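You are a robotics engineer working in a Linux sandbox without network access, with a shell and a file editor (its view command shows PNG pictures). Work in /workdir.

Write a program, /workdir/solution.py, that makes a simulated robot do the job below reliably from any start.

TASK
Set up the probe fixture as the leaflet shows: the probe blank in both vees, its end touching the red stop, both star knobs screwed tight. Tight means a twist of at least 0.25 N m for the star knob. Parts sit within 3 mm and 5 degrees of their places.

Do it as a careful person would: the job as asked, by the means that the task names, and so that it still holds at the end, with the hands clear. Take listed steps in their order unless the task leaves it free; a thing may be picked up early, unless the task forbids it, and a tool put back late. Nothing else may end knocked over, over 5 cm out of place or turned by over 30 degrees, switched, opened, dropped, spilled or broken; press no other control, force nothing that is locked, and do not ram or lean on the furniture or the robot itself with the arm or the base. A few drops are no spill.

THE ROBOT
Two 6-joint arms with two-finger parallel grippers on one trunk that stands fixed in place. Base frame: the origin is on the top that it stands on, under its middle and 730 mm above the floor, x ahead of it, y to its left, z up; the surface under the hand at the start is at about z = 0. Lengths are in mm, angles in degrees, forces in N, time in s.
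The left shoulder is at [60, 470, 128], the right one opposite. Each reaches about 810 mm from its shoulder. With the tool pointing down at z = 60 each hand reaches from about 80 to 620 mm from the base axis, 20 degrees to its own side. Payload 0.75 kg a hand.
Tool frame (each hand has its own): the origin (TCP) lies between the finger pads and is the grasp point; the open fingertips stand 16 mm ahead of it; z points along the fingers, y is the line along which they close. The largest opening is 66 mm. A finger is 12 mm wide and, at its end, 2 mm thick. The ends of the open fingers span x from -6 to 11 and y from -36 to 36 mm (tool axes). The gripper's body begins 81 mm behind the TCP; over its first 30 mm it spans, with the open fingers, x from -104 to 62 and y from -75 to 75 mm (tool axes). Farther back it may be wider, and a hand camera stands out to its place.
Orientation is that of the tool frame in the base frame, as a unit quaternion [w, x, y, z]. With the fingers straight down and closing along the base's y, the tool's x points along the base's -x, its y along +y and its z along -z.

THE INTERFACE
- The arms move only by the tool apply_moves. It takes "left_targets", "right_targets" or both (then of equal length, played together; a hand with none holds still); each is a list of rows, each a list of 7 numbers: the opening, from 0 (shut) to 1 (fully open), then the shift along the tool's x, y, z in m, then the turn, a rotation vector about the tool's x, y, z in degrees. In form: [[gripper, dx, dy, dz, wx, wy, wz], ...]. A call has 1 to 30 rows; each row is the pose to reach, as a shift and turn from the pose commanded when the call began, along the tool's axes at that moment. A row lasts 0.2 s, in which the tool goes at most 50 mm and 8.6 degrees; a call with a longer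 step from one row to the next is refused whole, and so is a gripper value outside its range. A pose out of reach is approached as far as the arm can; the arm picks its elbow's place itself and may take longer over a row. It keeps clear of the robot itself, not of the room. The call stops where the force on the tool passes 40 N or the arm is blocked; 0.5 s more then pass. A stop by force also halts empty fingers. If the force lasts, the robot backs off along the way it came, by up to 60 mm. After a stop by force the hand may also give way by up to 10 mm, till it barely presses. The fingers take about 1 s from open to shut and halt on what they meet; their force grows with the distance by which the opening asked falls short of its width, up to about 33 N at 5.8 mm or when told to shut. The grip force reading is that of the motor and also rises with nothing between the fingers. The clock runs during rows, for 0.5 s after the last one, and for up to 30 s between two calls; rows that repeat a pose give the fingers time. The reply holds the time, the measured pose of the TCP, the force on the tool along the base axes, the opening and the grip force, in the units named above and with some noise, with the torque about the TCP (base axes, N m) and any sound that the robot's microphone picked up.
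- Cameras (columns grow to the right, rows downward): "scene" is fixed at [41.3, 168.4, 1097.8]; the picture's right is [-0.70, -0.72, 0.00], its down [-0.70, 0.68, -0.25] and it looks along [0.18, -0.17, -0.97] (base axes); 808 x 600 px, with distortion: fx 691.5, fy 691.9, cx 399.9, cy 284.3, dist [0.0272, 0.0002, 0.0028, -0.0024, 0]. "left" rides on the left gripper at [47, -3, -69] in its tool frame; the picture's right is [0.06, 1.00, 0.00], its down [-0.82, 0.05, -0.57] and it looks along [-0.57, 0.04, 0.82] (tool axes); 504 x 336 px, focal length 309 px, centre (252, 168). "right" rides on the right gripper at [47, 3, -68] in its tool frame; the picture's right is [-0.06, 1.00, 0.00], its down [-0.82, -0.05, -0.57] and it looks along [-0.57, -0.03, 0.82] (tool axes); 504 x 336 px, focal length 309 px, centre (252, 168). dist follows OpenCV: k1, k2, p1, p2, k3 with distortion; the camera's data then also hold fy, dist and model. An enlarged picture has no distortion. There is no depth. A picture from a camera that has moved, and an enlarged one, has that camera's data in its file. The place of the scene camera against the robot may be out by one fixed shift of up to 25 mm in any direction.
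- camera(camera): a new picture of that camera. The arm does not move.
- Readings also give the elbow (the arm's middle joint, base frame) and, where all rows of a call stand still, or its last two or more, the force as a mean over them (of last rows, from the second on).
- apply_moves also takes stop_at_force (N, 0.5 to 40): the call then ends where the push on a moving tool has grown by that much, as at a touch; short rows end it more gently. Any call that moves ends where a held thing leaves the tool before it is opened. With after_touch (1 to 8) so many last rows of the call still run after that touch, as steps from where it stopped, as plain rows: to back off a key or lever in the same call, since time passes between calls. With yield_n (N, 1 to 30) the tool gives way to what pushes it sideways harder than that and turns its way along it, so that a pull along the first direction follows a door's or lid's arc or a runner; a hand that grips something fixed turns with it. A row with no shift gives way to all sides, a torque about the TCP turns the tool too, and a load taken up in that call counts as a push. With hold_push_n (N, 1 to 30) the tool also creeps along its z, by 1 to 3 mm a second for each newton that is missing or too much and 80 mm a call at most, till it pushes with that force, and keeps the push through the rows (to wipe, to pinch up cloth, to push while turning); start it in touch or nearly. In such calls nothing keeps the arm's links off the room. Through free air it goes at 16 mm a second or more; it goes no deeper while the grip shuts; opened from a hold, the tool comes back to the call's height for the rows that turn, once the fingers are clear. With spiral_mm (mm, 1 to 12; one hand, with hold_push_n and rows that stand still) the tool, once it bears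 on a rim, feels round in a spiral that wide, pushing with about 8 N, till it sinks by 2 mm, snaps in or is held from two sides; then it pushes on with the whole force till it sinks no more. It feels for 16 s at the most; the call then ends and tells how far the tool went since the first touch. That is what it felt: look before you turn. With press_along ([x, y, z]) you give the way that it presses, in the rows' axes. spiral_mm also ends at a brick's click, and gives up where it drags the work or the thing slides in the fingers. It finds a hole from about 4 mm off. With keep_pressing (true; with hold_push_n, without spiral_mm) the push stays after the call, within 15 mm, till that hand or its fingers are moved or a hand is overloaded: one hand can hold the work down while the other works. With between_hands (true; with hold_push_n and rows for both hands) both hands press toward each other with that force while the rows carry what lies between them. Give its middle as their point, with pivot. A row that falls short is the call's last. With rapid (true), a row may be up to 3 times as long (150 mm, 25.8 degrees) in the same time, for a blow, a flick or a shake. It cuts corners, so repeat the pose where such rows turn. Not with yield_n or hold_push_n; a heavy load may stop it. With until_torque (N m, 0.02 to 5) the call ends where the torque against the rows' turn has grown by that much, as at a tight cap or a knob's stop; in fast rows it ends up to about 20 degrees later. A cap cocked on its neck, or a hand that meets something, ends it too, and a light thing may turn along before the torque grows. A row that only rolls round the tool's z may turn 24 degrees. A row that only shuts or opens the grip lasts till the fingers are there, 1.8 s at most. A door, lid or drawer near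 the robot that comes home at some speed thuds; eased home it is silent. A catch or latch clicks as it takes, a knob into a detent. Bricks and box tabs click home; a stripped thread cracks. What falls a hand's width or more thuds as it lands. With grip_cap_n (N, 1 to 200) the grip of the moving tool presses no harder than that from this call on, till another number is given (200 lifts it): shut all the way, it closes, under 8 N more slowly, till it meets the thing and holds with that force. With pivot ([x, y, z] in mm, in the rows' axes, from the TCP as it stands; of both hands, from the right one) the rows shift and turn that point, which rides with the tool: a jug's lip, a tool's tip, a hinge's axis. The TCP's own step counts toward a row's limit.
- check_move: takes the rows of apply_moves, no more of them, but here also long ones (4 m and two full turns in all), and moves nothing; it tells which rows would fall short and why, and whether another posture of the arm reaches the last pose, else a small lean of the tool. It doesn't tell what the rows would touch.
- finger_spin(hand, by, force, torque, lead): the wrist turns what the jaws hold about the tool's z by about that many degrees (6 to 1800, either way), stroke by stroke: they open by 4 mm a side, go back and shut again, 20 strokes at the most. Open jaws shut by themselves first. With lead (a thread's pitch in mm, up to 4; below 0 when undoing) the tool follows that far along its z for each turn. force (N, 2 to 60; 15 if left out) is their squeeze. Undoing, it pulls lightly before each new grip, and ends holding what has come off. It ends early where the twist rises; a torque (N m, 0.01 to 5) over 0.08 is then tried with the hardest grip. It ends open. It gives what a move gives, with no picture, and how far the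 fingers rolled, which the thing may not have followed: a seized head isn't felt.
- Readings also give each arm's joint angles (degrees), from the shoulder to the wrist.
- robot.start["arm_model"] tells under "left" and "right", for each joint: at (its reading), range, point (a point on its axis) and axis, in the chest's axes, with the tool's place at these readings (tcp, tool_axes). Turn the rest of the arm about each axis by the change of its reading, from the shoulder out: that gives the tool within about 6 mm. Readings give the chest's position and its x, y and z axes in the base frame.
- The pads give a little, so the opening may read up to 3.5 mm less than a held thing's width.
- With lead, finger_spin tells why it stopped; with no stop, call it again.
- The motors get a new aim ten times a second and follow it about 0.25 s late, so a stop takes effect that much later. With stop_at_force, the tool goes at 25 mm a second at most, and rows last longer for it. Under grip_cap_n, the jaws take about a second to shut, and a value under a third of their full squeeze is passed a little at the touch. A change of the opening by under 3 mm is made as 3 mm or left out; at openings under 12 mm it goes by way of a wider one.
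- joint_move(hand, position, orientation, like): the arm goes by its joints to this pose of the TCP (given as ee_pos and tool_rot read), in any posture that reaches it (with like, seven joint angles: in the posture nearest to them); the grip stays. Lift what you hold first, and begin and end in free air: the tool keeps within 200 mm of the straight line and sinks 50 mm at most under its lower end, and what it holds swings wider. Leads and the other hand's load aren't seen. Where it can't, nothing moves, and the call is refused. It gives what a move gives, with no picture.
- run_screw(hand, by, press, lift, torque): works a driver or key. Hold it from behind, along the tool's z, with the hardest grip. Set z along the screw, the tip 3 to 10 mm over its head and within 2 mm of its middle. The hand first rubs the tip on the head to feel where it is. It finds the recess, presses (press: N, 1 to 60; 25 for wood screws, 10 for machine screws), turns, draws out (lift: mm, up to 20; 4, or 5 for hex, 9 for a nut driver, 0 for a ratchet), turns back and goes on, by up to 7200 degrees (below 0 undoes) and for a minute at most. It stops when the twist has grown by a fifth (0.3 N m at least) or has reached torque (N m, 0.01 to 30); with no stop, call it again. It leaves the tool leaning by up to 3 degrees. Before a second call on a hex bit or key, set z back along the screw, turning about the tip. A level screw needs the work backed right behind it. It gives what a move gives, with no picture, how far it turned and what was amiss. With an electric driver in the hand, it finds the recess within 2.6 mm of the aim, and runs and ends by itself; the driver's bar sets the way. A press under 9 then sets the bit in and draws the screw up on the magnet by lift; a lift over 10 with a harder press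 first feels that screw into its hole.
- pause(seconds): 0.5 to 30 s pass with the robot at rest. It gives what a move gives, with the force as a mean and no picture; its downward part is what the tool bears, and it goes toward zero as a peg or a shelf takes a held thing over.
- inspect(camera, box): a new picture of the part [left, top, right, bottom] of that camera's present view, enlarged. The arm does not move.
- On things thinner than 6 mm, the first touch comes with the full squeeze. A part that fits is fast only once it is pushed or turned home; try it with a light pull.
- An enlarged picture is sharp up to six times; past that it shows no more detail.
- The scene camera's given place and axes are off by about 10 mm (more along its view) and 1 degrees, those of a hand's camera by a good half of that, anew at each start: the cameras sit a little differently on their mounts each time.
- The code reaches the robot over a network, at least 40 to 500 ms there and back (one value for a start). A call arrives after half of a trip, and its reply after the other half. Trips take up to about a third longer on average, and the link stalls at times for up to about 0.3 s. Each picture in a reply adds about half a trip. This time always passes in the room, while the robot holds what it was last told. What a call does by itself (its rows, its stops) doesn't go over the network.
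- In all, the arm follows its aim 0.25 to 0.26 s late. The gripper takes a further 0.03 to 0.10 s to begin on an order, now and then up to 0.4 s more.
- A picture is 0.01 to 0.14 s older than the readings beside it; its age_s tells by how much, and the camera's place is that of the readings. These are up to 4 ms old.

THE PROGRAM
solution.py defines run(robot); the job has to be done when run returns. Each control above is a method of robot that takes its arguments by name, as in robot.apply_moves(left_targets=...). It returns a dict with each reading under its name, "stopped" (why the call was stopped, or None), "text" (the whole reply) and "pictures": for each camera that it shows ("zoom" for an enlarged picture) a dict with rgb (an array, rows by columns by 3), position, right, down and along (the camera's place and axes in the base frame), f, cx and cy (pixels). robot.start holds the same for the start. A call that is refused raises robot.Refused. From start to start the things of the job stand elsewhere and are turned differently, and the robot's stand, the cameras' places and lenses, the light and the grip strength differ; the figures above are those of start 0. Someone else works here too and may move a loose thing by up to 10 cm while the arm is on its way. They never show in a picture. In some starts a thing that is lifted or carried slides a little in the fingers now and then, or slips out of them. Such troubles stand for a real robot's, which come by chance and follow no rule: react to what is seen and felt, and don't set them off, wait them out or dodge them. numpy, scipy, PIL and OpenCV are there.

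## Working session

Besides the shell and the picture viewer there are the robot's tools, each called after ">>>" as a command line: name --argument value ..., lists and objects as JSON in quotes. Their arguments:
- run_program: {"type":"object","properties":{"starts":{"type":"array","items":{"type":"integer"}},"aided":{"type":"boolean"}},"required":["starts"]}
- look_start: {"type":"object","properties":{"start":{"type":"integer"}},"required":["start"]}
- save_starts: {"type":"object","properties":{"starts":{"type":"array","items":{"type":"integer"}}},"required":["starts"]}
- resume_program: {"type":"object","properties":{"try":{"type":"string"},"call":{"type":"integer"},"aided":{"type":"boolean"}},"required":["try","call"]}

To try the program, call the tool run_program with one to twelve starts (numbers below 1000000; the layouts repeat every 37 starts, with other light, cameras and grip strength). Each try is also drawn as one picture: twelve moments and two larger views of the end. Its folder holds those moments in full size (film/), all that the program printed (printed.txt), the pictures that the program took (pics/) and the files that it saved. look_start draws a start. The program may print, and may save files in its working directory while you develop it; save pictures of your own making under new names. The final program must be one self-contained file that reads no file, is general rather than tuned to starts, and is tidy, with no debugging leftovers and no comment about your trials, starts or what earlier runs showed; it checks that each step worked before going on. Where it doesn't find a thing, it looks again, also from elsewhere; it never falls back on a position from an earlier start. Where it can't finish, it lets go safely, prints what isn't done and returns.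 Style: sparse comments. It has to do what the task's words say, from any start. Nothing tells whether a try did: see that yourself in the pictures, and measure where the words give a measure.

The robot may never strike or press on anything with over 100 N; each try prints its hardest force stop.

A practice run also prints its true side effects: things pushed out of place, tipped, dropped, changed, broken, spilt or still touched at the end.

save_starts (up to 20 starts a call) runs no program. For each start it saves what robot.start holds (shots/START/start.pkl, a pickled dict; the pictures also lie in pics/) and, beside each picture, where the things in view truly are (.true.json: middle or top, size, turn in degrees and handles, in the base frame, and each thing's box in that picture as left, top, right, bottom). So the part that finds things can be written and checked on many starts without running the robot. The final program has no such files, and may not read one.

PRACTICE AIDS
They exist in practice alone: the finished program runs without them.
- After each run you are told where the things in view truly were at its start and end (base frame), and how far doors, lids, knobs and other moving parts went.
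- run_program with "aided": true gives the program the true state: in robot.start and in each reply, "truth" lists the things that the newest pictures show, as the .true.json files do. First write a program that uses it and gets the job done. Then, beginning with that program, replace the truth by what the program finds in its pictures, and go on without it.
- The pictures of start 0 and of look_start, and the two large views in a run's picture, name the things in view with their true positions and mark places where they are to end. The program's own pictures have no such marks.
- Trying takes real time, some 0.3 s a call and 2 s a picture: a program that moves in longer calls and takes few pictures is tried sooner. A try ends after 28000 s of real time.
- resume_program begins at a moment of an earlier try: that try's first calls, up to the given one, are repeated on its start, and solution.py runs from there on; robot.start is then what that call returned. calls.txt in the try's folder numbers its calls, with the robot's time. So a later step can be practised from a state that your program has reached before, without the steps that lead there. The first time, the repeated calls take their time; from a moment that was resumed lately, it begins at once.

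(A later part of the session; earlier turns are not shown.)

```bash
cd /workdir && cat src/e_parts.py src/f_terrain.py
```

```text
FULL_WIDTH = 66.0
FINGERTIP = np.array([3.4, 0.0, 16.0])


def spun(count):
    return [frame(rot([0, 0, 360 * k / count])) for k in range(count)]


def either_end(length):
    return spun(24) + [frame(rot([0, 180, 0]), [0, 0, length]) @ T for T in spun(24)]


def on_plate(x, y, z, R=None):
    return frame(R, [x, y, PLATE_TOP + z])


def both_ways(*angles):
    return sorted({sign * a for a in angles for sign in (-1, 1)})


class Kind:
    """A kind of part.

    likenesses: motions that leave it as it was. rests: turns in which it stays on a flat top, with the risk of leaving it so.
    holds: rows of the point between the pads, the grip's turn, the width there, and depths behind the fingertips.
    entry: the height over its seat at which its point meets its mate. lift: how high the boards may hold it.
    """

    LEANS = both_ways(0, 10, 20, 30, 40, 45, 50, 60, 75, 90, 105, 120, 130, 135, 140, 150, 165, 180)[1:]

    def __init__(self, name, side, colour, shape, likenesses, rests, holds, seats, entry, point=(0, 0, 0), lift=0):
        self.name, self.side, self.colour, self.shape, self.seats, self.entry = name, side, colour, shape, seats, entry
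        self.likenesses, self.point, self.lift = np.array(likenesses), np.array(point, float), lift
        self.round = len(likenesses) > 2
        self.rests, self.risks = [rot(turn) for turn, _ in rests], [risk for _, risk in rests]
        rows = [(frame(rot(turn), at) @ frame(rot([0, 180 - lean, 0])) @ frame(p=[0, 0, depth] - FINGERTIP), width, 0.3 * k, at)
                for at, turn, width, depths in holds for lean in self.LEANS for k, depth in enumerate(depths)]
        self.grasps, self.widths, self.flaws, self.pinches = (np.array(column, float) for column in zip(*rows))

    def lowest(self, T):
        return apply(T, self.shape.corners)[:, 2].min()

    def levelled(self, T):
        """The same place; a round part that lies is spun until its x axis is level."""
        up = T[2, :3]
        if not self.round or abs(up[2]) > 0.995:
            return T
        return T @ frame(rot([0, 0, azimuth(up) - 90]))

    def rested(self, T, floor):
        """The nearest way to rest on a floor, if the pose is that but for the error of measuring."""
        ups = np.array([R[2] @ L[:3, :3] for R in self.rests for L in self.likenesses]) @ self.levelled(T)[:3, :3].T
        up = ups[ups[:, 2].argmax()]
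        if angle_between(up, UP) > min(7, 130 / self.shape.radius):
            return None
        T = nudged(T, np.r_[np.degrees(np.cross(up, UP)), 0, 0, 0], apply(T, self.shape.centre))
        gap = min((self.lowest(T) - floor - lift for lift in (0, self.lift)), key=abs)
        return shifted(T, -gap * UP) if abs(gap) < 2 + self.shape.radius / 50 else T


UPRIGHT, LYING, INVERTED, ON_SIDE = (0, 0, 0), (90, 0, 0), (180, 0, 0), (0, 90, 0)
ACROSS = [(0, 0, 90), (0, 0, -90)]
SPIGOT = [(3.2, 0), (4, 0.8), (4, 12)]
STRAP_SEAT, THREAD_START = 23.3, 46.0
WASHER_SEAT, KNOB_SEAT = STRAP_SEAT + 11, STRAP_SEAT + 15
BLANK_LENGTH, BLANK_CHAMFER, STOP_RADIUS = 200.0, 0.7, 9.95

PIN = Kind("dowel pin", "left", is_polished, turned([(3.2, 0), (3.95, 0.8), (3.95, 29.2), (3.2, 30)]), either_end(30),
           [(UPRIGHT, 0.5), (LYING, 2)], [((0, 0, 23), UPRIGHT, 8, (4, 2, 0.5, -0.7))],
           [on_plate(x, y, -14) for x, y in HOLES[:4]], 14)
VEE = Kind("vee block", "left", is_steel,
           block(28.1, [(-26, 22), (-3.45, 22), (0, 18.5), (3.45, 22), (26, 22)], [(-17, 5.05), (17, 5.05)]), spun(2),
           [(UPRIGHT, 0), (ON_SIDE, 0), (LYING, 0.5), (INVERTED, 0)],
           [((0, 0, 13), turn, 28, (5, 2)) for turn in ACROSS] + [((0, 0, 13), UPRIGHT, 52, (5, 2))],
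           [on_plate(x, -25, 0) for x in (-50, 50)], 16)
SETTER = Kind("height setter", "right", is_brass, turned([*SPIGOT, (12, 12), (12, 26.7), (6.9, 26.7), (6.9, 34.4)]), spun(24),
              [(UPRIGHT, 1.5), (LYING, 2), (INVERTED, 0)], [((0, 0, 21), UPRIGHT, 24, (4, 2))], [on_plate(*HOLES[4], -12)], 12)
STOP = Kind("end stop", "right", is_red, turned([*SPIGOT, (STOP_RADIUS, 12), (STOP_RADIUS, 42.9), (8.8, 44)]), spun(24),
            [(UPRIGHT, 1.5), (LYING, 2), (INVERTED, 0)], [((0, 0, 30), UPRIGHT, 20, (6, 4, 2))], [on_plate(*HOLES[5], -12)], 12)
POST = Kind("heel post", "right", is_black, turned([*SPIGOT, (7.9, 12), (7.9, 35.3), (2.95, 35.3), (2.95, 42.5), (2.2, 43.3)]), spun(24),
            [(UPRIGHT, 1.5), (LYING, 2)], [((0, 0, 25), UPRIGHT, 16, (6, 4, 2))], [on_plate(x, y, -12) for x, y in HOLES[6:]], 12)
BLANK = Kind("probe blank", "left", is_polished, turned([(2, BLANK_CHAMFER), (2, BLANK_LENGTH - BLANK_CHAMFER)]), either_end(BLANK_LENGTH),
             [(LYING, 2)], [(BLANK_LENGTH / 2 * UP, UPRIGHT, 4, (4, 1.2))],
             [on_plate(HOLES[5][0] - STOP_RADIUS - BLANK_LENGTH, -25, 21.3, rot(ON_SIDE))], 3, BLANK_LENGTH / 2 * UP, lift=20)
STRAP = Kind("strap clamp", "right", is_blue, block(21.8, [(-44.9, 4.4), (-23, 11), (44.9, 11)], [(4, 4.4), (35.7, 3.8)]), spun(1),
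             [(UPRIGHT, 0), (INVERTED, 0), (ON_SIDE, 0), ((0, -90, 0), 0), ((-90, 0, 0), 2)],
             [((0, 4, 6), turn, 22, (3, 1)) for turn in ACROSS] + [((0, 0, 5.5), (turn, 0, 0), 11, (3,)) for turn in (-90, 90)],
             [on_plate(x, y - 4, STRAP_SEAT) for x, y in STUDS], STUD_TOP - STRAP_SEAT, (0, 4, 0))
WASHER = Kind("washer", "right", is_steel, turned([(10.8, 0), (10.8, 4)], [(4.6, 4)]), spun(24),
              [(UPRIGHT, 0)], [((0, 0, 2), UPRIGHT, 22, (3, 1.2, 0))],
              [on_plate(x, y, WASHER_SEAT) for x, y in STUDS], STUD_TOP - WASHER_SEAT, lift=8)
KNOB = Kind("star knob", "right", is_black,
            turned([(8.9, 0), (8.9, 9.5), (14, 9.5, 0.9), (19.9, 12.7, 2.2), (19.9, 22.6, 2.2), (16.4, 25, 1.5)], [(6.6, 25), (4.7, 25), (4.7, 0), (8.8, 0)], 7),
            spun(24), [(UPRIGHT, 0), ((45, 0, 0), 1), (LYING, 4), (INVERTED, 0)], [((0, 0, 18), UPRIGHT, 40, (6, 3))],
            [on_plate(x, y, THREAD_START) for x, y in STUDS], STUD_TOP - THREAD_START)
STEPS = [PIN, VEE, SETTER, STOP, POST, BLANK, STRAP, WASHER, KNOB]
RINGED = STRAP, WASHER, KNOB


class Part:
    def __init__(self, kind, T, score=0.0, evidence=0.0):
        self.kind, self.T, self.score, self.evidence = kind, T, score, evidence
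        self.seat, self.views, self.shunned, self.favour = None, [], [], 0.0

    @property
    def centre(self):
        return apply(self.T, self.kind.shape.centre)


def slab(x, y, length, width, height):
    return block(length, [(-width / 2, height), (width / 2, height)]), frame(p=[x, y, 0])


FURNISHINGS = {
    "left": [slab(-70, 0, 26, 180, 17), slab(-117, 0, 13, 86, 9.2), slab(80, -55, 26, 9, 32), slab(80, 55, 26, 9, 32)],
    "right": [slab(90, 0, 26, 180, 23), slab(-117, 0, 13, 86, 9.2), slab(14.5, -30, 7, 7, 17), slab(5, -89, 7, 7, 17),
              slab(-78, -60, 12, 12, 17), slab(-78, -100, 12, 12, 17)],
    "plate": [slab(0, 0, 260, 130, PLATE_TOP)] + [(turned([(4, 0), (4, STUD_TOP - 1), (3, STUD_TOP)]), on_plate(x, y, 0)) for x, y in STUDS]}
LEAFLET = block(430, [(0, 2), (132, 285), (150, 285)])
ARM_FOOT, ARM_COLUMN, POLE = turned([(102, 0), (102, 20)]), turned([(62, 0), (62, 130)]), turned([(50, 0), (50, 40), (25, 40), (25, 400)])


class Terrain:
    """Heights of all that stands on the table, on a grid; floor holds those of the flat tops alone."""

    CELL, CORNER, SIZE = 2.0, np.array([-160.0, -700.0]), (480, 700)

    def __init__(self, marks, things):
        self.floor = np.zeros(self.SIZE, np.float32)
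        for mark in marks:
            self.floor[mark.covers(self.grid())] = mark.top
        self.height, self.fixed, self.grown = self.floor.copy(), things, {}
        for shape, T in things:
            self.add(shape, T)

    @classmethod
    def grid(cls):
        xy = (np.indices(cls.SIZE).transpose(1, 2, 0) + 0.5) * cls.CELL + cls.CORNER
        return np.concatenate([xy, np.zeros((*cls.SIZE, 1))], -1)

    def cells(self, X):
        ij = np.clip(((X[..., :2] - self.CORNER) / self.CELL).astype(int), 0, np.array(self.SIZE) - 1)
        return ij[..., 0], ij[..., 1]

    def add(self, shape, T):
        X = apply(T, shape.skin)
        for d in ((-0.7, -0.7, 0), (-0.7, 0.7, 0), (0.7, -0.7, 0), (0.7, 0.7, 0)):
            np.maximum.at(self.height, self.cells(X + d), X[:, 2].astype(np.float32))

    def with_parts(self, parts):
        other = copy.copy(self)
        other.height, other.grown = self.height.copy(), {}
        for part in parts:
            other.add(part.kind.shape, part.T)
        return other

    def under(self, X, margin=0):
        """The greatest height within a margin round each point."""
        if margin not in self.grown:
            size = 2 * round(margin / self.CELL) + 1
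            self.grown[margin] = cv2.dilate(self.height, cv2.getStructuringElement(cv2.MORPH_ELLIPSE, (size, size)))
        return self.grown[margin][self.cells(X)]

    def hides(self, eye, X):
        way = (eye - X) / np.linalg.norm(eye - X, axis=1, keepdims=True)
        P = X + np.r_[1.2, 3:80:3][:, None, None] * way
        return (P[..., 2] < self.under(P) - 0.5).any(0)

    def plain(self, view):
        """Where a picture shows none of the big fixed things."""
        if view.plain is None:
            mask = np.ones(view.hidden.shape, np.uint8)
            for X in [apply(T, shape.skin[::1 + len(shape.skin) // 1500]) for shape, T in self.fixed if shape.radius > 30]:
                X = X[(X - view.eye) @ view.T[:3, 2] > 15]
                if len(X):
                    cv2.fillConvexPoly(mask, cv2.convexHull(np.round(view.project(X)).astype(np.int32)), 0)
            view.plain = cv2.erode(mask, np.ones((7, 7), np.uint8))
        return view.plain


def ground_map(views, colour):
    """For each cell of the table, the share of the pictures that show that colour there."""
    X = Terrain.grid()
    total, seen = np.zeros((2, *Terrain.SIZE), np.float32)
    for view in views:
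        near = np.linalg.norm(X - view.eye, axis=-1) < 520
        uv = view.project(X[near])
        clear, t = view.clear(uv), view.tones(uv)
        total[near] += clear * colour(t) * (t[:, 0] > 3.5)
        seen[near] += clear
    return total / (seen + 0.3)


def find_leaflet(terrain, paper, mat):
    """The pose of the leaflet, from its white lower margin."""
    ys = np.arange(-210, 211, 10)
    inside = [(5, y, 0) for y in ys]
    outside = [(-5, y, 0) for y in ys] + [(x, y, 0) for x in (4, 8, 12, 16) for y in (-222, 222)]
    places = np.stack(np.meshgrid(np.arange(420, 620, 2), np.arange(-180, 180, 4), 0), -1).reshape(-1, 3)
    best, evidence = (-np.inf,), paper - mat
    for turn in range(-10, 11):
        a, b = (evidence[terrain.cells(places[:, None] + X @ rot([0, 0, turn]).T)].sum(1) for X in (inside, outside))
        best = max(best, ((a - b).max(), (a - b).argmax(), turn))
    return frame(rot([0, 0, best[2] - 90]), places[best[1]])


def turns(v):
    return Rotation.from_rotvec(v, degrees=True).as_matrix().astype(np.float32)


def spaced(p, score, gap, count):
    """Indices of the best points that keep a gap between them."""
    order, keep = np.argsort(-score), []
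    while len(order) and len(keep) < count:
        keep.append(order[0])
        order = order[np.linalg.norm(p[order] - p[order[0]], axis=1) > gap]
    return np.array(keep, int)


class Search:
    """Looks for parts of one kind in some pictures. A guess is a rotation and the place of the part's middle.

    The part's colour counts only by the share doubt where a fixed thing may have given it.
    """

    def __init__(self, kind, views, terrain=None, doubt=1.0):
        self.kind, self.shape, self.views, self.terrain = kind, kind.shape, views, terrain
        self.colours = [kind.colour(tones(view.rgb) - view.rig.mat).astype(np.float32) for view in views]
        if doubt < 1:
            self.colours = [np.where(terrain.plain(view), c, doubt * c) for view, c in zip(views, self.colours)]
        self.random = np.random.default_rng(int(views[-1].rgb.sum()))

    def rate(self, R, p, tolerance):
        """How well each guess meets the pictures' edges, and how well their colours."""
        edges, hue, seen, topped = np.zeros((4, len(p)), np.float32)
        middle, n = self.shape.centre.astype(np.float32), self.shape.sketches.shape[1] // 2
        crowns = self.shape.crowns[(R[:, 2] @ SIDES.T).argmax(1)]
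        for view, colour in zip(self.views, self.colours):
            d, axes = (view.eye - p).astype(np.float32), view.T[:3, :3].astype(np.float32)
            height, width = view.hidden.shape
            off = np.abs(view.project(p) - view.centre) - self.shape.radius * view.f / 200
            i = np.flatnonzero((off < view.centre).all(1) & ((d * d).sum(1) < 400 ** 2))
            side = ((d[i, None] @ R[i])[:, 0] @ SIDES.T).argmax(1)
            c = (np.concatenate([self.shape.sketches[side], crowns[i]], 1) - middle) @ (R[i].transpose(0, 2, 1) @ axes) - (d[i] @ axes)[:, None]
            scale = view.f / np.maximum(c[..., 2], 1)
            u, v = (c[..., k] * scale + np.float32(view.centre[k] + 0.5) for k in (0, 1))
            way = np.round(np.arctan2(u[:, n:2 * n] - u[:, :n], v[:, :n] - v[:, n:2 * n]) * (8 / np.pi)).astype(int) % 8
            at = np.clip(v, 0, height - 1).astype(int) * width + np.clip(u, 0, width - 1).astype(int)
            clear = (view.hidden.ravel()[at] == 0) & (u > 1) & (u < width - 1) & (v > 1) & (v < height - 1)
            gap = view.edge_gaps().ravel()[way * (height * width) + at[:, :n]] / np.minimum(8 * np.hypot(1.3, tolerance * scale[:, :1]), 255)
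            edges[i] += (np.maximum(1 - gap * gap, 0) * clear[:, :n]).mean(1)
            seen[i] += clear[:, :n].mean(1)
            hue[i] += (colour.ravel()[at[:, 2 * n:]] * clear[:, 2 * n:]).mean(1)
            topped[i] += clear[:, 2 * n:].mean(1)
        return edges / (seen + 0.7), hue / (topped + 0.5)

    def merit(self, R, p, tolerance):
        if len(p) > 2000:
            return np.concatenate([self.merit(R[k:k + 2000], p[k:k + 2000], tolerance) for k in range(0, len(p), 2000)])
        edges, hue = self.rate(R, p, tolerance)
        if self.terrain is None:
            return edges
        X = self.shape.extremes @ R.transpose(0, 2, 1) + p[:, None]
        sunk = ramp((self.terrain.floor[self.terrain.cells(X)] - X[..., 2]).max(1), 1.5, 5) * (np.abs(R[:, 2, 2]) < 0.99)
        sunk = np.maximum(sunk, ramp(X[..., 2].min(1), -1, -3))
        buried = ramp(self.terrain.under(p) - p[:, 2], -1.5, 1) * ((R[:, 2, 2] < 0.97) | (self.kind not in RINGED))
        return edges + 0.6 * hue - 0.5 * buried - 0.2 * sunk

    def guesses(self, ground, count):
        """Guesses in all ways of resting, wherever the pictures agree on the part's colour."""
        found = []
        ground = ground + UP * self.terrain.floor[self.terrain.cells(ground)][:, None]
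        feet = np.concatenate([ground + UP * lift for lift in {0, self.kind.lift}])
        for k, rest in enumerate(self.kind.rests):
            z = (self.shape.corners - self.shape.centre) @ rest[2]
            own, seen = np.zeros((2, len(feet)))
            for view, colour in zip(self.views, self.colours):
                uv = view.project(feet + UP * (np.ptp(z) - 1))
                clear = view.clear(uv)
                own, seen = own + clear * remap(colour, uv), seen + clear
            weight = np.maximum(own / (seen + 0.7) - 0.2, 0) ** 3 + 1e-6 * (seen > 0) + 1e-10
            n = count // (2 + k)
            tilt = self.random.normal(0, min(14, 600 / self.shape.radius), (n, 3)) * [1, 1, 0] * (self.random.random((n, 1)) < 0.35)
            p = feet[evenly(weight, n)] + self.random.normal(0, 1, (n, 3)) * [1, 1, 0] + UP * (0.15 * np.linalg.norm(tilt, axis=1)[:, None] - z.min())
            yaw, spin = (turns(self.random.uniform(0, most, (n, 1)) * UP) for most in (360, 360 * self.kind.round))
            found.append((turns(tilt) @ yaw @ rest.astype(np.float32) @ spin, p))
        return joined(found)

    def refine(self, R, p, keep, freedom=np.ones(6)):
        """Breeds the best guesses toward the pictures."""
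        def marks(R, p):
            return np.hstack([p, 4 * R[:, 2, 2:], 3 * R[:, :2, 1] * (self.kind is STRAP)])

        best = spaced(marks(R, p), self.merit(R, p, 4), 5, keep)
        for tolerance, share in ((3.5, 1), (3, 0.75), (2.4, 0.6), (1.8, 0.5), (1.3, 0.4), (1, 0.35), (0.7, 0.3)):
            n, brood = len(best), 40
            d = (self.random.random((n * brood, 6)) < 0.5) * self.random.normal(0, 0.6 * tolerance, (n * brood, 6)) * freedom
            d[::brood] = 0
            R, p = turns(d[:, :3] * 57 / self.shape.radius) @ R[best].repeat(brood, 0), p[best].repeat(brood, 0) + d[:, 3:]
            merit = self.merit(R, p, tolerance)
            best = merit.reshape(n, brood).argmax(1) + brood * np.arange(n)
            best = best[spaced(marks(R[best], p[best]), merit[best], 4, max(1, int(keep * share)))]
        return [frame(r, c - r @ self.shape.centre) for r, c in zip(Rotation.from_matrix(R[best]).as_matrix(), p[best])]

    def as_guesses(self, poses):
        poses = np.reshape(poses, (-1, 4, 4))
        return poses[:, :3, :3].astype(np.float32), poses[:, :3, :3] @ self.shape.centre + poses[:, :3, 3]

    def near(self, T):
        return [view for view in self.views if np.linalg.norm(view.eye - apply(T, self.shape.centre)) < 400]

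    def judged(self, T):
        """A part with that pose, scored from 0 to 1 by how sure it is."""
        X = apply(T, self.shape.skin[evenly(np.linalg.norm(self.shape.area, axis=1), 300)])
        floating = ramp((X[:, 2] - self.terrain.under(X, 4)).min(), 3, 6)
        sunk = ramp(np.mean(X[:, 2] < self.terrain.under(X) - 1.5), 0.12, 0.3) * (abs(T[2, 2]) < 0.99)
        hue = self.rate(*self.as_guesses(T), 0.5)[1][0]
        share, length = support(self.shape, T, self.near(T), self.terrain.hides)
        score = share * ramp(hue, -0.15, 0.55) * (1 - 0.5 * max(floating, sunk)) * (0.92 if self.kind.rested(T, 0) is None else 1)
        return Part(self.kind, T, score, (score - 0.3) * length)

    def polished(self, T):
        T = fitted(self.kind, T, self.near(T), self.terrain, (2.5, 1.5, 1))
        if self.kind is BLANK:
            slid = np.array([shifted(T, T[:3, 2] * d) for d in np.arange(-120, 120, 1.5)])
            T = fitted(self.kind, slid[self.merit(*self.as_guesses(slid), 1.2).argmax()], self.near(T), self.terrain, (3, 1.5, 1))
        return self.judged(T)

    def find(self, ground, count, seeds=()):
        """Likely parts over some points of the table, best first."""
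        parts = [self.polished(T) for T in self.refine(*joined([self.guesses(ground, count), self.as_guesses(seeds)]), int(count ** 0.5 / 2.5))]
        best = spaced(np.array([part.centre for part in parts]), np.array([part.evidence for part in parts]), max(8, 0.6 * self.shape.radius), 10)
        return sorted((parts[k] for k in best), key=lambda part: -part.score)


def fitted(kind, T, views, terrain, reaches=(2, 1.2, 0.8, 0.6)):
    """The pose of a part on the table, set flat on what it rests on where the pictures allow."""
    T = fit_pose(kind.shape, T, views, reaches, information(5, 5, 8, 3, 3, 3), terrain.hides)
    flat = kind.rested(T, terrain.floor[terrain.cells(apply(T, kind.shape.centre))])
    if flat is None:
        return T
    flat = fit_pose(kind.shape, flat, views, reaches[-2:], information(0.02, 0.02, 8, 3, 3, 0.3), terrain.hides)
    return flat if support(kind.shape, flat, views, terrain.hides)[0] > 0.85 * support(kind.shape, T, views, terrain.hides)[0] else T
```

```bash
cd /workdir && cat src/c_calib.py src/d_shapes.py
```

```text
PLATE_HALF, PLATE_TOP = (130, 65), 22.0
BOARD_HALF, BOARD_TOP = (130.3, 125.3), 9.0
HOLES = np.array([(-50, -42), (-50, -8), (50, -42), (50, -8), (-105, 30), (110.3, -25), (-50, 48), (50, 48)], float)
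STUDS, STUD_TOP = np.array([(-50, 17), (50, 17)], float), 52.0


class Rig:
    """An arm's true geometry: joint offsets, sag under gravity, the camera's mount, link lengths and the base's seat."""

    SPREAD = np.array([2, 1, 1, 4, 3, 3, 0.08, 0.15, 0.5, 0.4, 0.7, 0.7, 0.7, 7, 7, 7, 1, 1, 0.3, 0.3, 1, 1, 1.5])

    def __init__(self, start, side):
        self.side = side
        self.chain = Chain(start["arm_model"][side], np.array(start["chest position"]))
        self.given_mount = inv(read_pose(start, side)) @ lens_frame(start["pictures"][side])
        self.H, self.g, self.turns = np.diag([0, 0, 0, 0.02, 0.02, 0.02]), np.zeros(6), np.zeros((3, 3))
        self.tie(read_pose(start, side), lens_frame(start["pictures"][side]))
        self.mat = np.zeros(3, np.float32)
        self.fingers_seen = False
        self.set_errors(np.zeros(len(self.SPREAD)))

    def tie(self, reading, lens):
        """A picture's place differs from the readings by a part that rides with the tool and a fixed shift; learns both."""
        J = np.hstack([reading[:3, :3], np.eye(3)])
        self.H, self.g = self.H + J.T @ J, self.g + J.T @ (lens - reading)[:3, 3]
        self.turns += reading[:3, :3].T @ lens[:3, :3]
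        x, (U, _, V) = np.linalg.solve(self.H, self.g), np.linalg.svd(self.turns)
        self.lens_offset, self.lens_shift = frame(U @ V, x[:3]), x[3:]

    def joints_at(self, lens):
        return self.chain.inverse(shifted(lens, -self.lens_shift) @ inv(self.lens_offset))

    def set_errors(self, x):
        self.errors = x
        self.bracket = frame(rot(x[10:13]) @ self.given_mount[:3, :3], self.given_mount[:3, 3] + x[13:16])
        if not self.fingers_seen:
            self.mount = self.bracket
        self.real = copy.copy(self.chain)
        self.real.upper += x[16]
        self.real.fore += x[17]
        R = rot([x[18], x[19], 0])
        self.seat = frame(R, self.chain.shoulder - R @ self.chain.shoulder + x[20:])

    def weight_torques(self, q):
        origins, axes, T = self.chain.links(q)
        masses = ((0.8, (origins[1] + origins[2]) / 2, 1), (0.65, (origins[2] + origins[3]) / 2, 2),
                  (0.9, origins[3] + 75 * T[:3, 2], 4))
        lever = np.array([sum(m * (p - origins[j]) for m, p, last in masses if last >= j) for j in range(1, 5)])
        return 9.8e-3 * (lever[:, 0] * axes[1:5, 1] - lever[:, 1] * axes[1:5, 0])

    def slack(self, q):
        return self.errors[:6] + np.r_[0, self.errors[6:10] * self.weight_torques(q), 0]

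    def camera_pose(self, q):
        return self.seat @ self.real.forward(q + self.slack(q)) @ self.bracket

    def true_pose(self, q):
        return self.camera_pose(q) @ inv(self.mount)

    def rough_joints(self, T):
        return self.real.inverse(inv(self.seat) @ T @ self.mount @ inv(self.bracket)) - self.errors[:6]

    def joints_for(self, T):
        """The readings at which the tool truly has this pose."""
        q = self.rough_joints(T)
        return q + self.errors[:6] - self.slack(q)

    def twists(self, q):
        """The camera's turn about the origin and its shift for each error."""
        def turns(axes, points):
            return np.hstack([axes, np.radians(np.cross(points, axes))])

        def shifts(axes):
            return np.hstack([np.zeros_like(axes), axes])

        origins, axes, T = self.real.links(q + self.slack(q))
        joints = turns(axes, origins)
        return np.vstack([joints, joints[1:5] * self.weight_torques(q)[:, None],
                          turns(T[:3, :3].T, (T @ self.bracket)[:3, 3]), shifts(T[:3, :3].T),
                          shifts(np.array([unit(origins[2] - origins[1]), axes[3]])),
                          turns(np.eye(3)[:2], origins[0]), shifts(np.eye(3))]).T

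    def locate_fingers(self, views):
        """Finds the camera's place against the fingers; returns the misfit in pixels."""
        prior, moved = np.diag(np.array([0.25, 0.25, 1, 1.2, 1.2, 1.5]) ** -2), np.zeros(6)
        self.mount, self.fingers_seen = self.bracket, True
        for reach in (25, 16, 10, 6, 4, 2, 2):
            H, g, misfit = prior.copy(), -prior @ moved, []
            for view in views:
                view.set_pose(self.mount)
                X, t = finger_outline(view.width)
                uv, n = view.normals(X, t)
                zoom, noise = view.f / LENS, max(0.4, reach / 5)
                offset, strength = view.find_edges(uv, n, reach * zoom, np.tile([1.0, 0, 0], (len(X), 1)), masked=False)
                good = (strength > 0.25) & (uv > 3).all(1) & (uv < np.array(view.rgb.shape[1::-1]) - 4).all(1)
                J, r = -view.slopes(X[good], n[good], view.eye) / zoom, offset[good] / zoom
                w = pull(r, noise) * 0.1 / noise ** 2
                H, g = H + J.T @ (J * w[:, None]), g + J.T @ (w * r)
                misfit += np.abs(r).tolist()
            d = np.linalg.solve(H, g)
            self.mount, moved = nudged(self.mount, d, self.mount[:3, 3]), moved + d
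        for view in views:
            view.refresh()
        return np.median(misfit) if len(misfit) > 30 * len(views) else np.inf


class Landmark:
    """A flat slab on the table: the plate or a parts board."""

    def __init__(self, name, half, top, colour, holes=(), studs=()):
        self.name, self.half, self.top, self.colour, self.holes, self.studs = name, np.array(half, float), top, colour, holes, studs
        self.place = None

    @property
    def T(self):
        return frame(rot([0, 0, self.place[2]]), [*self.place[:2], 0])

    def covers(self, X, margin=0.0):
        return (np.abs(apply(inv(self.T), X)[..., :2]) < self.half + margin).all(-1)

    def outline(self, eye, fine):
        eye = apply(inv(self.T), eye)
        corners = self.half * [(-1, -1), (1, -1), (1, 1), (-1, 1)]
        pieces = []
        for a, b in zip(corners, np.roll(corners, -1, 0)):
            facing = (eye[:2] - a) @ [b[1] - a[1], a[0] - b[0]] > 0
            z = self.top - 0.7 if not facing else self.top - 1.3 if len(self.holes) else 1.4
            X, t = segment([*a, z], [*b, z], 7)
            pieces.append((X, t, np.zeros(len(X), bool)))
        for hole in self.holes if fine else ():
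            pieces.append((*circle([*hole, self.top - 0.6], 4.15, 12), np.ones(12, bool)))
        for stud in self.studs if fine else ():
            X, t = circle([*stud, self.top + STUD_TOP - 1], 4, 20)
            far = (X[:, :2] - stud) @ unit(eye[:2] - stud) < 0.7
            pieces.append((X[far], t[far], np.ones(far.sum(), bool)))
        return joined(pieces)

    def observe(self, view, reach, cover=None):
        """Model points, the image points that match them, the image normals, and the share of points that found a match."""
        X, t, hole = self.outline(view.eye, reach < 6)
        W = apply(self.T, X)
        uv, n = view.normals(W, t @ self.T[:3, :3].T)
        keep = view.clear(uv) & ((W - view.eye) @ view.T[:3, 2] > 30) & (np.linalg.norm(W - view.eye, axis=1) < 520)
        if cover is not None and keep.any():
            keep[keep] = ~cover(view.eye, W[keep])
        X, uv, n, hole = X[keep], uv[keep], n[keep], hole[keep]
        if len(X) < 6:
            return None
        if reach < 6:
            offset, strength = view.find_edges(uv, n, reach, np.where(hole[:, None], [1.0, 0, 0], [0, -3.0, 0]))
            beyond = is_mat(view.tones(uv + n * (offset[:, None] + 4)))
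            good = (strength > 0.1) & (hole | (beyond > 0.5))
        else:
            offsets = np.arange(-reach - 5, reach + 6)
            line = uv[:, None] + n[:, None] * offsets[:, None]
            seen, clear = view.tones(line), view.clear(line)
            inner, outer = (ndimage.uniform_filter1d(kind(seen) * clear, 5, 1) for kind in (self.colour, is_mat))
            fit = inner[:, 2:-8] * outer[:, 8:-2]
            j = (fit * np.exp(-0.5 * (offsets[5:-5] / reach) ** 2)).argmax(1)
            offset, good = offsets[5:-5][j], fit[np.arange(len(j)), j] > 0.4
        if good.sum() < 6:
            return None
        return X[good], (uv + n * offset[:, None])[good], n[good], good.mean()

    def agreement(self, views, cover=None):
        """The share of the edges in sight that lie within a pixel and a half of the model's."""
        met, total = 0.0, 5.0
        for view in views:
            seen = self.observe(view, 3, cover)
            if seen:
                X, uv, n, share = seen
                met += (np.abs(((view.project(apply(self.T, X)) - uv) * n).sum(1)) < 1.5).sum()
                total += len(X) / share
        return met / total

    def search(self, views, xs, ys, turns):
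        """Rough place from colour alone; returns how well it fits."""
        step = 5
        grid = np.stack([*np.meshgrid(np.arange(xs[0] - 170, xs[1] + 170, step), np.arange(ys[0] - 170, ys[1] + 170, step))], -1)
        X = np.concatenate([grid, np.full_like(grid[..., :1], self.top)], -1).astype(float)
        own, mat, seen = np.zeros((3, *X.shape[:2]), np.float32)
        for view in views:
            uv = view.project(X)
            clear = view.clear(uv) & (np.linalg.norm(X - view.eye, axis=-1) < 520)
            t = view.tones(uv)
            own += clear * self.colour(t) * (t[..., 0] > 3.7)
            mat += clear * is_mat(t)
            seen += clear
        own, mat = own / (seen + 0.3), mat / (seen + 0.3)
        local = np.stack(np.meshgrid(*[np.arange(-34, 35) * step] * 2), -1)
        best = -1
        for turn in turns:
            out = (np.abs(local @ rot([0, 0, turn])[:2, :2]) - self.half).max(-1)
            inside, ring = ((m / m.sum()).astype(np.float32) for m in (out < 0, (out > 0) & (out < 20)))
            score = cv2.matchTemplate(own - mat, inside, cv2.TM_CCORR) + cv2.matchTemplate(mat - own, ring, cv2.TM_CCORR)
            j, i = np.unravel_index(score.argmax(), score.shape)
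            if score[j, i] > best:
                best, self.place = score[j, i], np.array([*grid[j + 34, i + 34], turn], float)
        return best


def plate_mark():
    return Landmark("plate", PLATE_HALF, PLATE_TOP, is_grey, HOLES, STUDS)


def pull(residual, scale):
    return 1 / (1 + (residual / scale) ** 2)


class Calibration:
    """Fits both arms' errors and the landmarks' places to all that was seen of the landmarks and fingers."""

    PLAY = np.array([0.04] * 3 + [0.15] * 3)

    def __init__(self, rigs):
        self.rigs, self.sightings = rigs, {}

    def measure(self, views, reach, marks, cover=None):
        for view in views:
            for mark in marks:
                seen = mark.observe(view, reach, cover)
                self.sightings.pop((view, mark), None)
                if seen:
                    self.sightings[view, mark] = seen[:3]

    def solve(self, scale, rounds=2):
        views, marks = (list(dict.fromkeys(key[k] for key in self.sightings)) for k in (0, 1))
        m = len(Rig.SPREAD)
        size = 2 * m + 3 * len(marks)
        slots = {rig: slice(m * k, m * k + m) for k, rig in enumerate(self.rigs)}
        slots.update({mark: slice(2 * m + 3 * k, 2 * m + 3 * k + 3) for k, mark in enumerate(marks)})
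        for _ in range(rounds):
            H, g = np.eye(size) * 1e-4, np.zeros(size)
            for rig in self.rigs:
                H[slots[rig], slots[rig]] += np.diag(rig.SPREAD ** -2.0)
                g[slots[rig]] -= rig.errors / rig.SPREAD ** 2
            twists = {view: view.rig.twists(view.q) for view in views}
            for (view, mark), (X, uv, n) in self.sightings.items():
                W = apply(mark.T, X)
                r = ((view.project(W) - uv) * n).sum(1)
                A = view.slopes(W, n, view.eye)
                w = pull(r, scale) * 0.3 / scale ** 2
                N, b = A.T @ (A * w[:, None]), A.T @ (w * r)
                soften = np.linalg.inv(np.eye(6) + N * self.PLAY ** 2)
                B = np.zeros((6, size))
                B[:, slots[view.rig]] = -twists[view]
                B[:, slots[mark]] = np.array([[0, 0, 0, 1, 0, 0], [0, 0, 0, 0, 1, 0], [0, 0, 1, *np.radians(np.cross(mark.T[:3, 3], UP))]]).T
                B[3:] += np.radians(np.cross(B[:3].T, view.eye)).T
                H += B.T @ soften @ N @ B
                g -= B.T @ soften @ b
            d = np.linalg.solve(H, g)
            for rig in self.rigs:
                rig.set_errors(rig.errors + d[slots[rig]])
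            for mark in marks:
                mark.place = mark.place + d[slots[mark]]
            for view in views:
                view.set_pose(view.rig.camera_pose(view.q))

    def settle(self, views, reaches, marks, cover=None):
        for reach in reaches:
            self.measure(views, reach, marks, cover)
            self.solve(max(0.5, reach / 4))
            for view in views:
                view.refresh()

    def forget(self, views):
        self.sightings = {key: seen for key, seen in self.sightings.items() if key[0] not in views}


def learn_mat_colour(views):
    t = np.concatenate([tones(view.rgb[::6, ::6]).reshape(-1, 3) for view in views])
    t = t[t[:, 0] > 3.9]
    green = t[t[:, 1] < np.percentile(t[:, 1], 10) + 0.1]
    views[0].rig.mat = np.array([0, *np.median(green[:, 1:], 0)], np.float32)


def sphere_points(n):
    z, a = 1 - (2 * np.arange(n) + 1) / n, np.arange(n) * np.pi * (3 - 5 ** 0.5)
    return np.column_stack([np.sqrt(1 - z * z) * np.cos(a), np.sqrt(1 - z * z) * np.sin(a), z]).astype(np.float32)


SIDES = sphere_points(160)


def evenly(weights, count):
    """Indices drawn at even steps through the weights."""
    total = weights.cumsum()
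    return np.searchsorted(total, (np.arange(count) + 0.5) / count * total[-1])


def densify(points, spacing):
    """Rows of points with more put in between, so that no step is longer than the spacing."""
    out = [points[:1]]
        n = int(np.ceil(np.linalg.norm(b - a, axis=-1).max() / spacing))
        out.append(np.linspace(a, b, n + 1)[1:])
    return np.concatenate(out)


class Shape:
    """A solid lofted through closed loops of points; marks are circles (centre, radius) on its top or, at height 0, underneath."""

    def __init__(self, loops, depth, marks=(), creased=True):
        self.depth = depth
        P = densify(loops, 3.0)
        Q = np.roll(P, -1, 1)
        area = np.cross(Q[:-1] - P[1:], Q[1:] - P[:-1]) / 2
        normal = area / (np.linalg.norm(area, axis=-1, keepdims=True) + 1e-9)
        self.skin = ((P[:-1] + P[1:] + Q[:-1] + Q[1:]) / 4).reshape(-1, 3)
        self.area = area.reshape(-1, 3)
        self.corners = np.unique(loops.reshape(-1, 3).round(3), axis=0)
        self.centre = (self.corners.min(0) + self.corners.max(0)) / 2
        self.radius = np.linalg.norm(self.corners - self.centre, axis=1).max()
        self.extremes = np.unique(self.corners[(self.corners @ SIDES[::3].T).argmax(0)], axis=0) - self.centre
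        groups = [(P[1:-1], Q[1:-1], normal[:-1], normal[1:]), (P[1:], P[:-1], np.roll(normal, 1, 1), normal)]
        a, b, n1, n2 = (np.concatenate([g[k].reshape(-1, 3) for g in groups]) for k in range(4))
        bend = (n1 * n2).sum(1)
        real = (bend < 0.9999) & (np.linalg.norm(b - a, axis=1) > 0.05)
        pieces = [((a + b)[real] / 2, (b - a)[real], n1[real], n2[real], (bend[real] < 0.87) & creased)]
        for centre, radius in marks:
            (X, t), out = circle(centre, radius, 20), np.tile(UP if centre[2] else -UP, (20, 1))
            pieces.append((X, t * radius * np.pi / 10, out, out, np.ones(20, bool)))
        self.mid, self.span, self.n1, self.n2, self.sharp = joined(pieces)

    def unhidden(self, X, eye):
        way = (eye - X) / np.linalg.norm(eye - X, axis=1, keepdims=True)
        steps = np.array([1, 2, 3.5, 5.5, 8, 11, 15, 20, 26, 33])[:, None, None]
        return self.depth(X + steps * way).max(0) < 0.1

    def edges(self, eye):
        """Visible edges: midpoints, spans, and whether they are outline, with the outside to the span's right."""
        sight = eye - self.mid
        front1, front2 = (self.n1 * sight).sum(1) > 0, (self.n2 * sight).sum(1) > 0
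        pick = np.flatnonzero((front1 != front2) | (self.sharp & front1))
        pick = pick[self.unhidden(self.mid[pick], eye)]
        return self.mid[pick], self.span[pick] * np.where(front2[pick], -1, 1)[:, None], (front1 != front2)[pick]

    def crowns(self):
        """For each side that may be up: points on the faces that look that way."""
        size = np.linalg.norm(self.area, axis=1)
        return np.array([self.skin[evenly(np.maximum(self.area @ side - 0.6 * size, 0) + 1e-6 * size, 13)] for side in SIDES], np.float32)

    def sketches(self):
        """For each side it may be seen from: edge points, then as many points just along those edges."""
        rows = []
        for side in SIDES:
            X, span, _ = self.edges(self.centre + 250 * side)
            some = evenly(np.linalg.norm(np.cross(span, side), axis=1), 31 if self.radius < 60 else 93)
            rows.append(np.vstack([X[some], X[some] + 0.1 * span[some]]))
        return np.array(rows, np.float32)


def turned(profile, rings=(), lobes=0):
    """Solid of revolution from rows of radius, height and depth of the lobes' hollows."""
    rows = np.array([(*row, 0)[:3] for row in [(0, profile[0][1]), *profile, (0, profile[-1][1])]], float)
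    a = np.linspace(0, 2 * np.pi, 8 * lobes or max(28, 2 * int(rows[:, 0].max())), endpoint=False)
    r = rows[:, :1] - rows[:, 2:] * (1 - np.cos(lobes * a)) / 2
    heights = rows[:, 1] + np.arange(len(rows)) * 1e-4

    def depth(X):
        x, y, z = np.moveaxis(X, -1, 0)
        wall = np.interp(z, heights, rows[:, 0])
        if lobes:
            wall = wall - np.interp(z, heights, rows[:, 2]) * (1 - np.cos(lobes * np.arctan2(y, x))) / 2
        return np.minimum(wall - np.hypot(x, y), np.minimum(z - heights[0], heights[-1] - z))

    loops = np.stack([r * np.cos(a), r * np.sin(a), rows[:, 1:2] + 0 * a], -1)
    return Shape(loops, depth, [(UP * z, radius) for radius, z in rings], not lobes)


def block(width, profile, holes=()):
    """A bar along y whose top follows rows of y and height."""
    ys, tops = np.array(profile, float).T
    counts = np.ceil(np.array([tops.max(), width] * 2) / 3).astype(int)
    square = np.array([(-1, -1), (-1, 1), (1, 1), (1, -1), (-1, -1)], float)
    u, v = np.concatenate([np.linspace(a, b, n, endpoint=False) for a, b, n in zip(square, square[1:], counts)]).T
    stations = [(ys[0], tops[0], 0), *((y, top, 1) for y, top in profile), (ys[-1], tops[-1], 0)]
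    loops = np.array([np.column_stack([u * size * width / 2, y + 0 * u, (1 + v * size) * top / 2]) for y, top, size in stations])

    def depth(X):
        x, y, z = np.moveaxis(X, -1, 0)
        return np.minimum.reduce([width / 2 - np.abs(x), y - ys[0], ys[-1] - y, z, np.interp(y, ys, tops) - z])

    return Shape(loops, depth, [(np.array([0, y, z]), radius) for y, radius in holes for z in (0, np.interp(y, ys, tops))])


def match_edges(shape, T, view, reach, cover=None):
    """For each visible edge: how it moves with the pose, how far off (mm) the picture has it, its strength and its length."""
    X, span, _ = shape.edges(apply(inv(T), view.eye))
    X, span, centre = apply(T, X), span @ T[:3, :3].T, apply(T, shape.centre)
    uv, normal = view.normals(X, span)
    keep = view.clear(uv) & (True if cover is None else ~cover(view.eye, X))
    if keep.sum() < 4:
        return np.zeros((0, 6)), *np.zeros((3, 0))
    X, span, uv, normal = X[keep], span[keep], uv[keep], normal[keep]
    scale = view.scale(X.mean(0))
    offset, strength = view.find_edges(uv, normal, max(1.5, reach * scale))
    length = np.linalg.norm(np.cross(span, unit(X.mean(0) - view.eye)), axis=1)
    return view.slopes(X, normal, centre) / scale, offset / scale, strength, length


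def information(*spreads):
    return np.diag(np.array(spreads, float) ** -2)


def fit_pose(shape, T, views, reaches, prior, cover=None):
    """Pulls a pose onto the pictures' edges; prior is the information matrix that holds it where it was."""
    moved = np.zeros(6)
    for reach in reaches:
        H, g = prior.copy(), -prior @ moved
        centre = apply(T, shape.centre)
        for view in views:
            J, r, strength, length = match_edges(shape, T, view, reach, cover)
            noise = max(reach / 3, 0.4 / view.scale(centre), 0.12)
            w = length * ramp(strength, 0.04, 0.25) * pull(r, noise) * 0.2 / noise ** 2
            H += J.T @ (J * w[:, None])
            g += J.T @ (w * r)
        d = np.linalg.solve(H, g)
        T, moved = nudged(T, d, centre), moved + d
    return T


def support(shape, T, views, cover=None):
    """The share of the edges in sight that the pictures bear out, and the length of those edges."""
    met, total = 0.0, 8.0
    for view in views:
        _, r, strength, length = match_edges(shape, T, view, 0.8, cover)
        tolerance = max(0.45, 1 / view.scale(apply(T, shape.centre)))
        met += length @ (ramp(strength, 0.03, 0.14) * np.exp(-(r / tolerance) ** 2))
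        total += length.sum()
    return met / total, total
```

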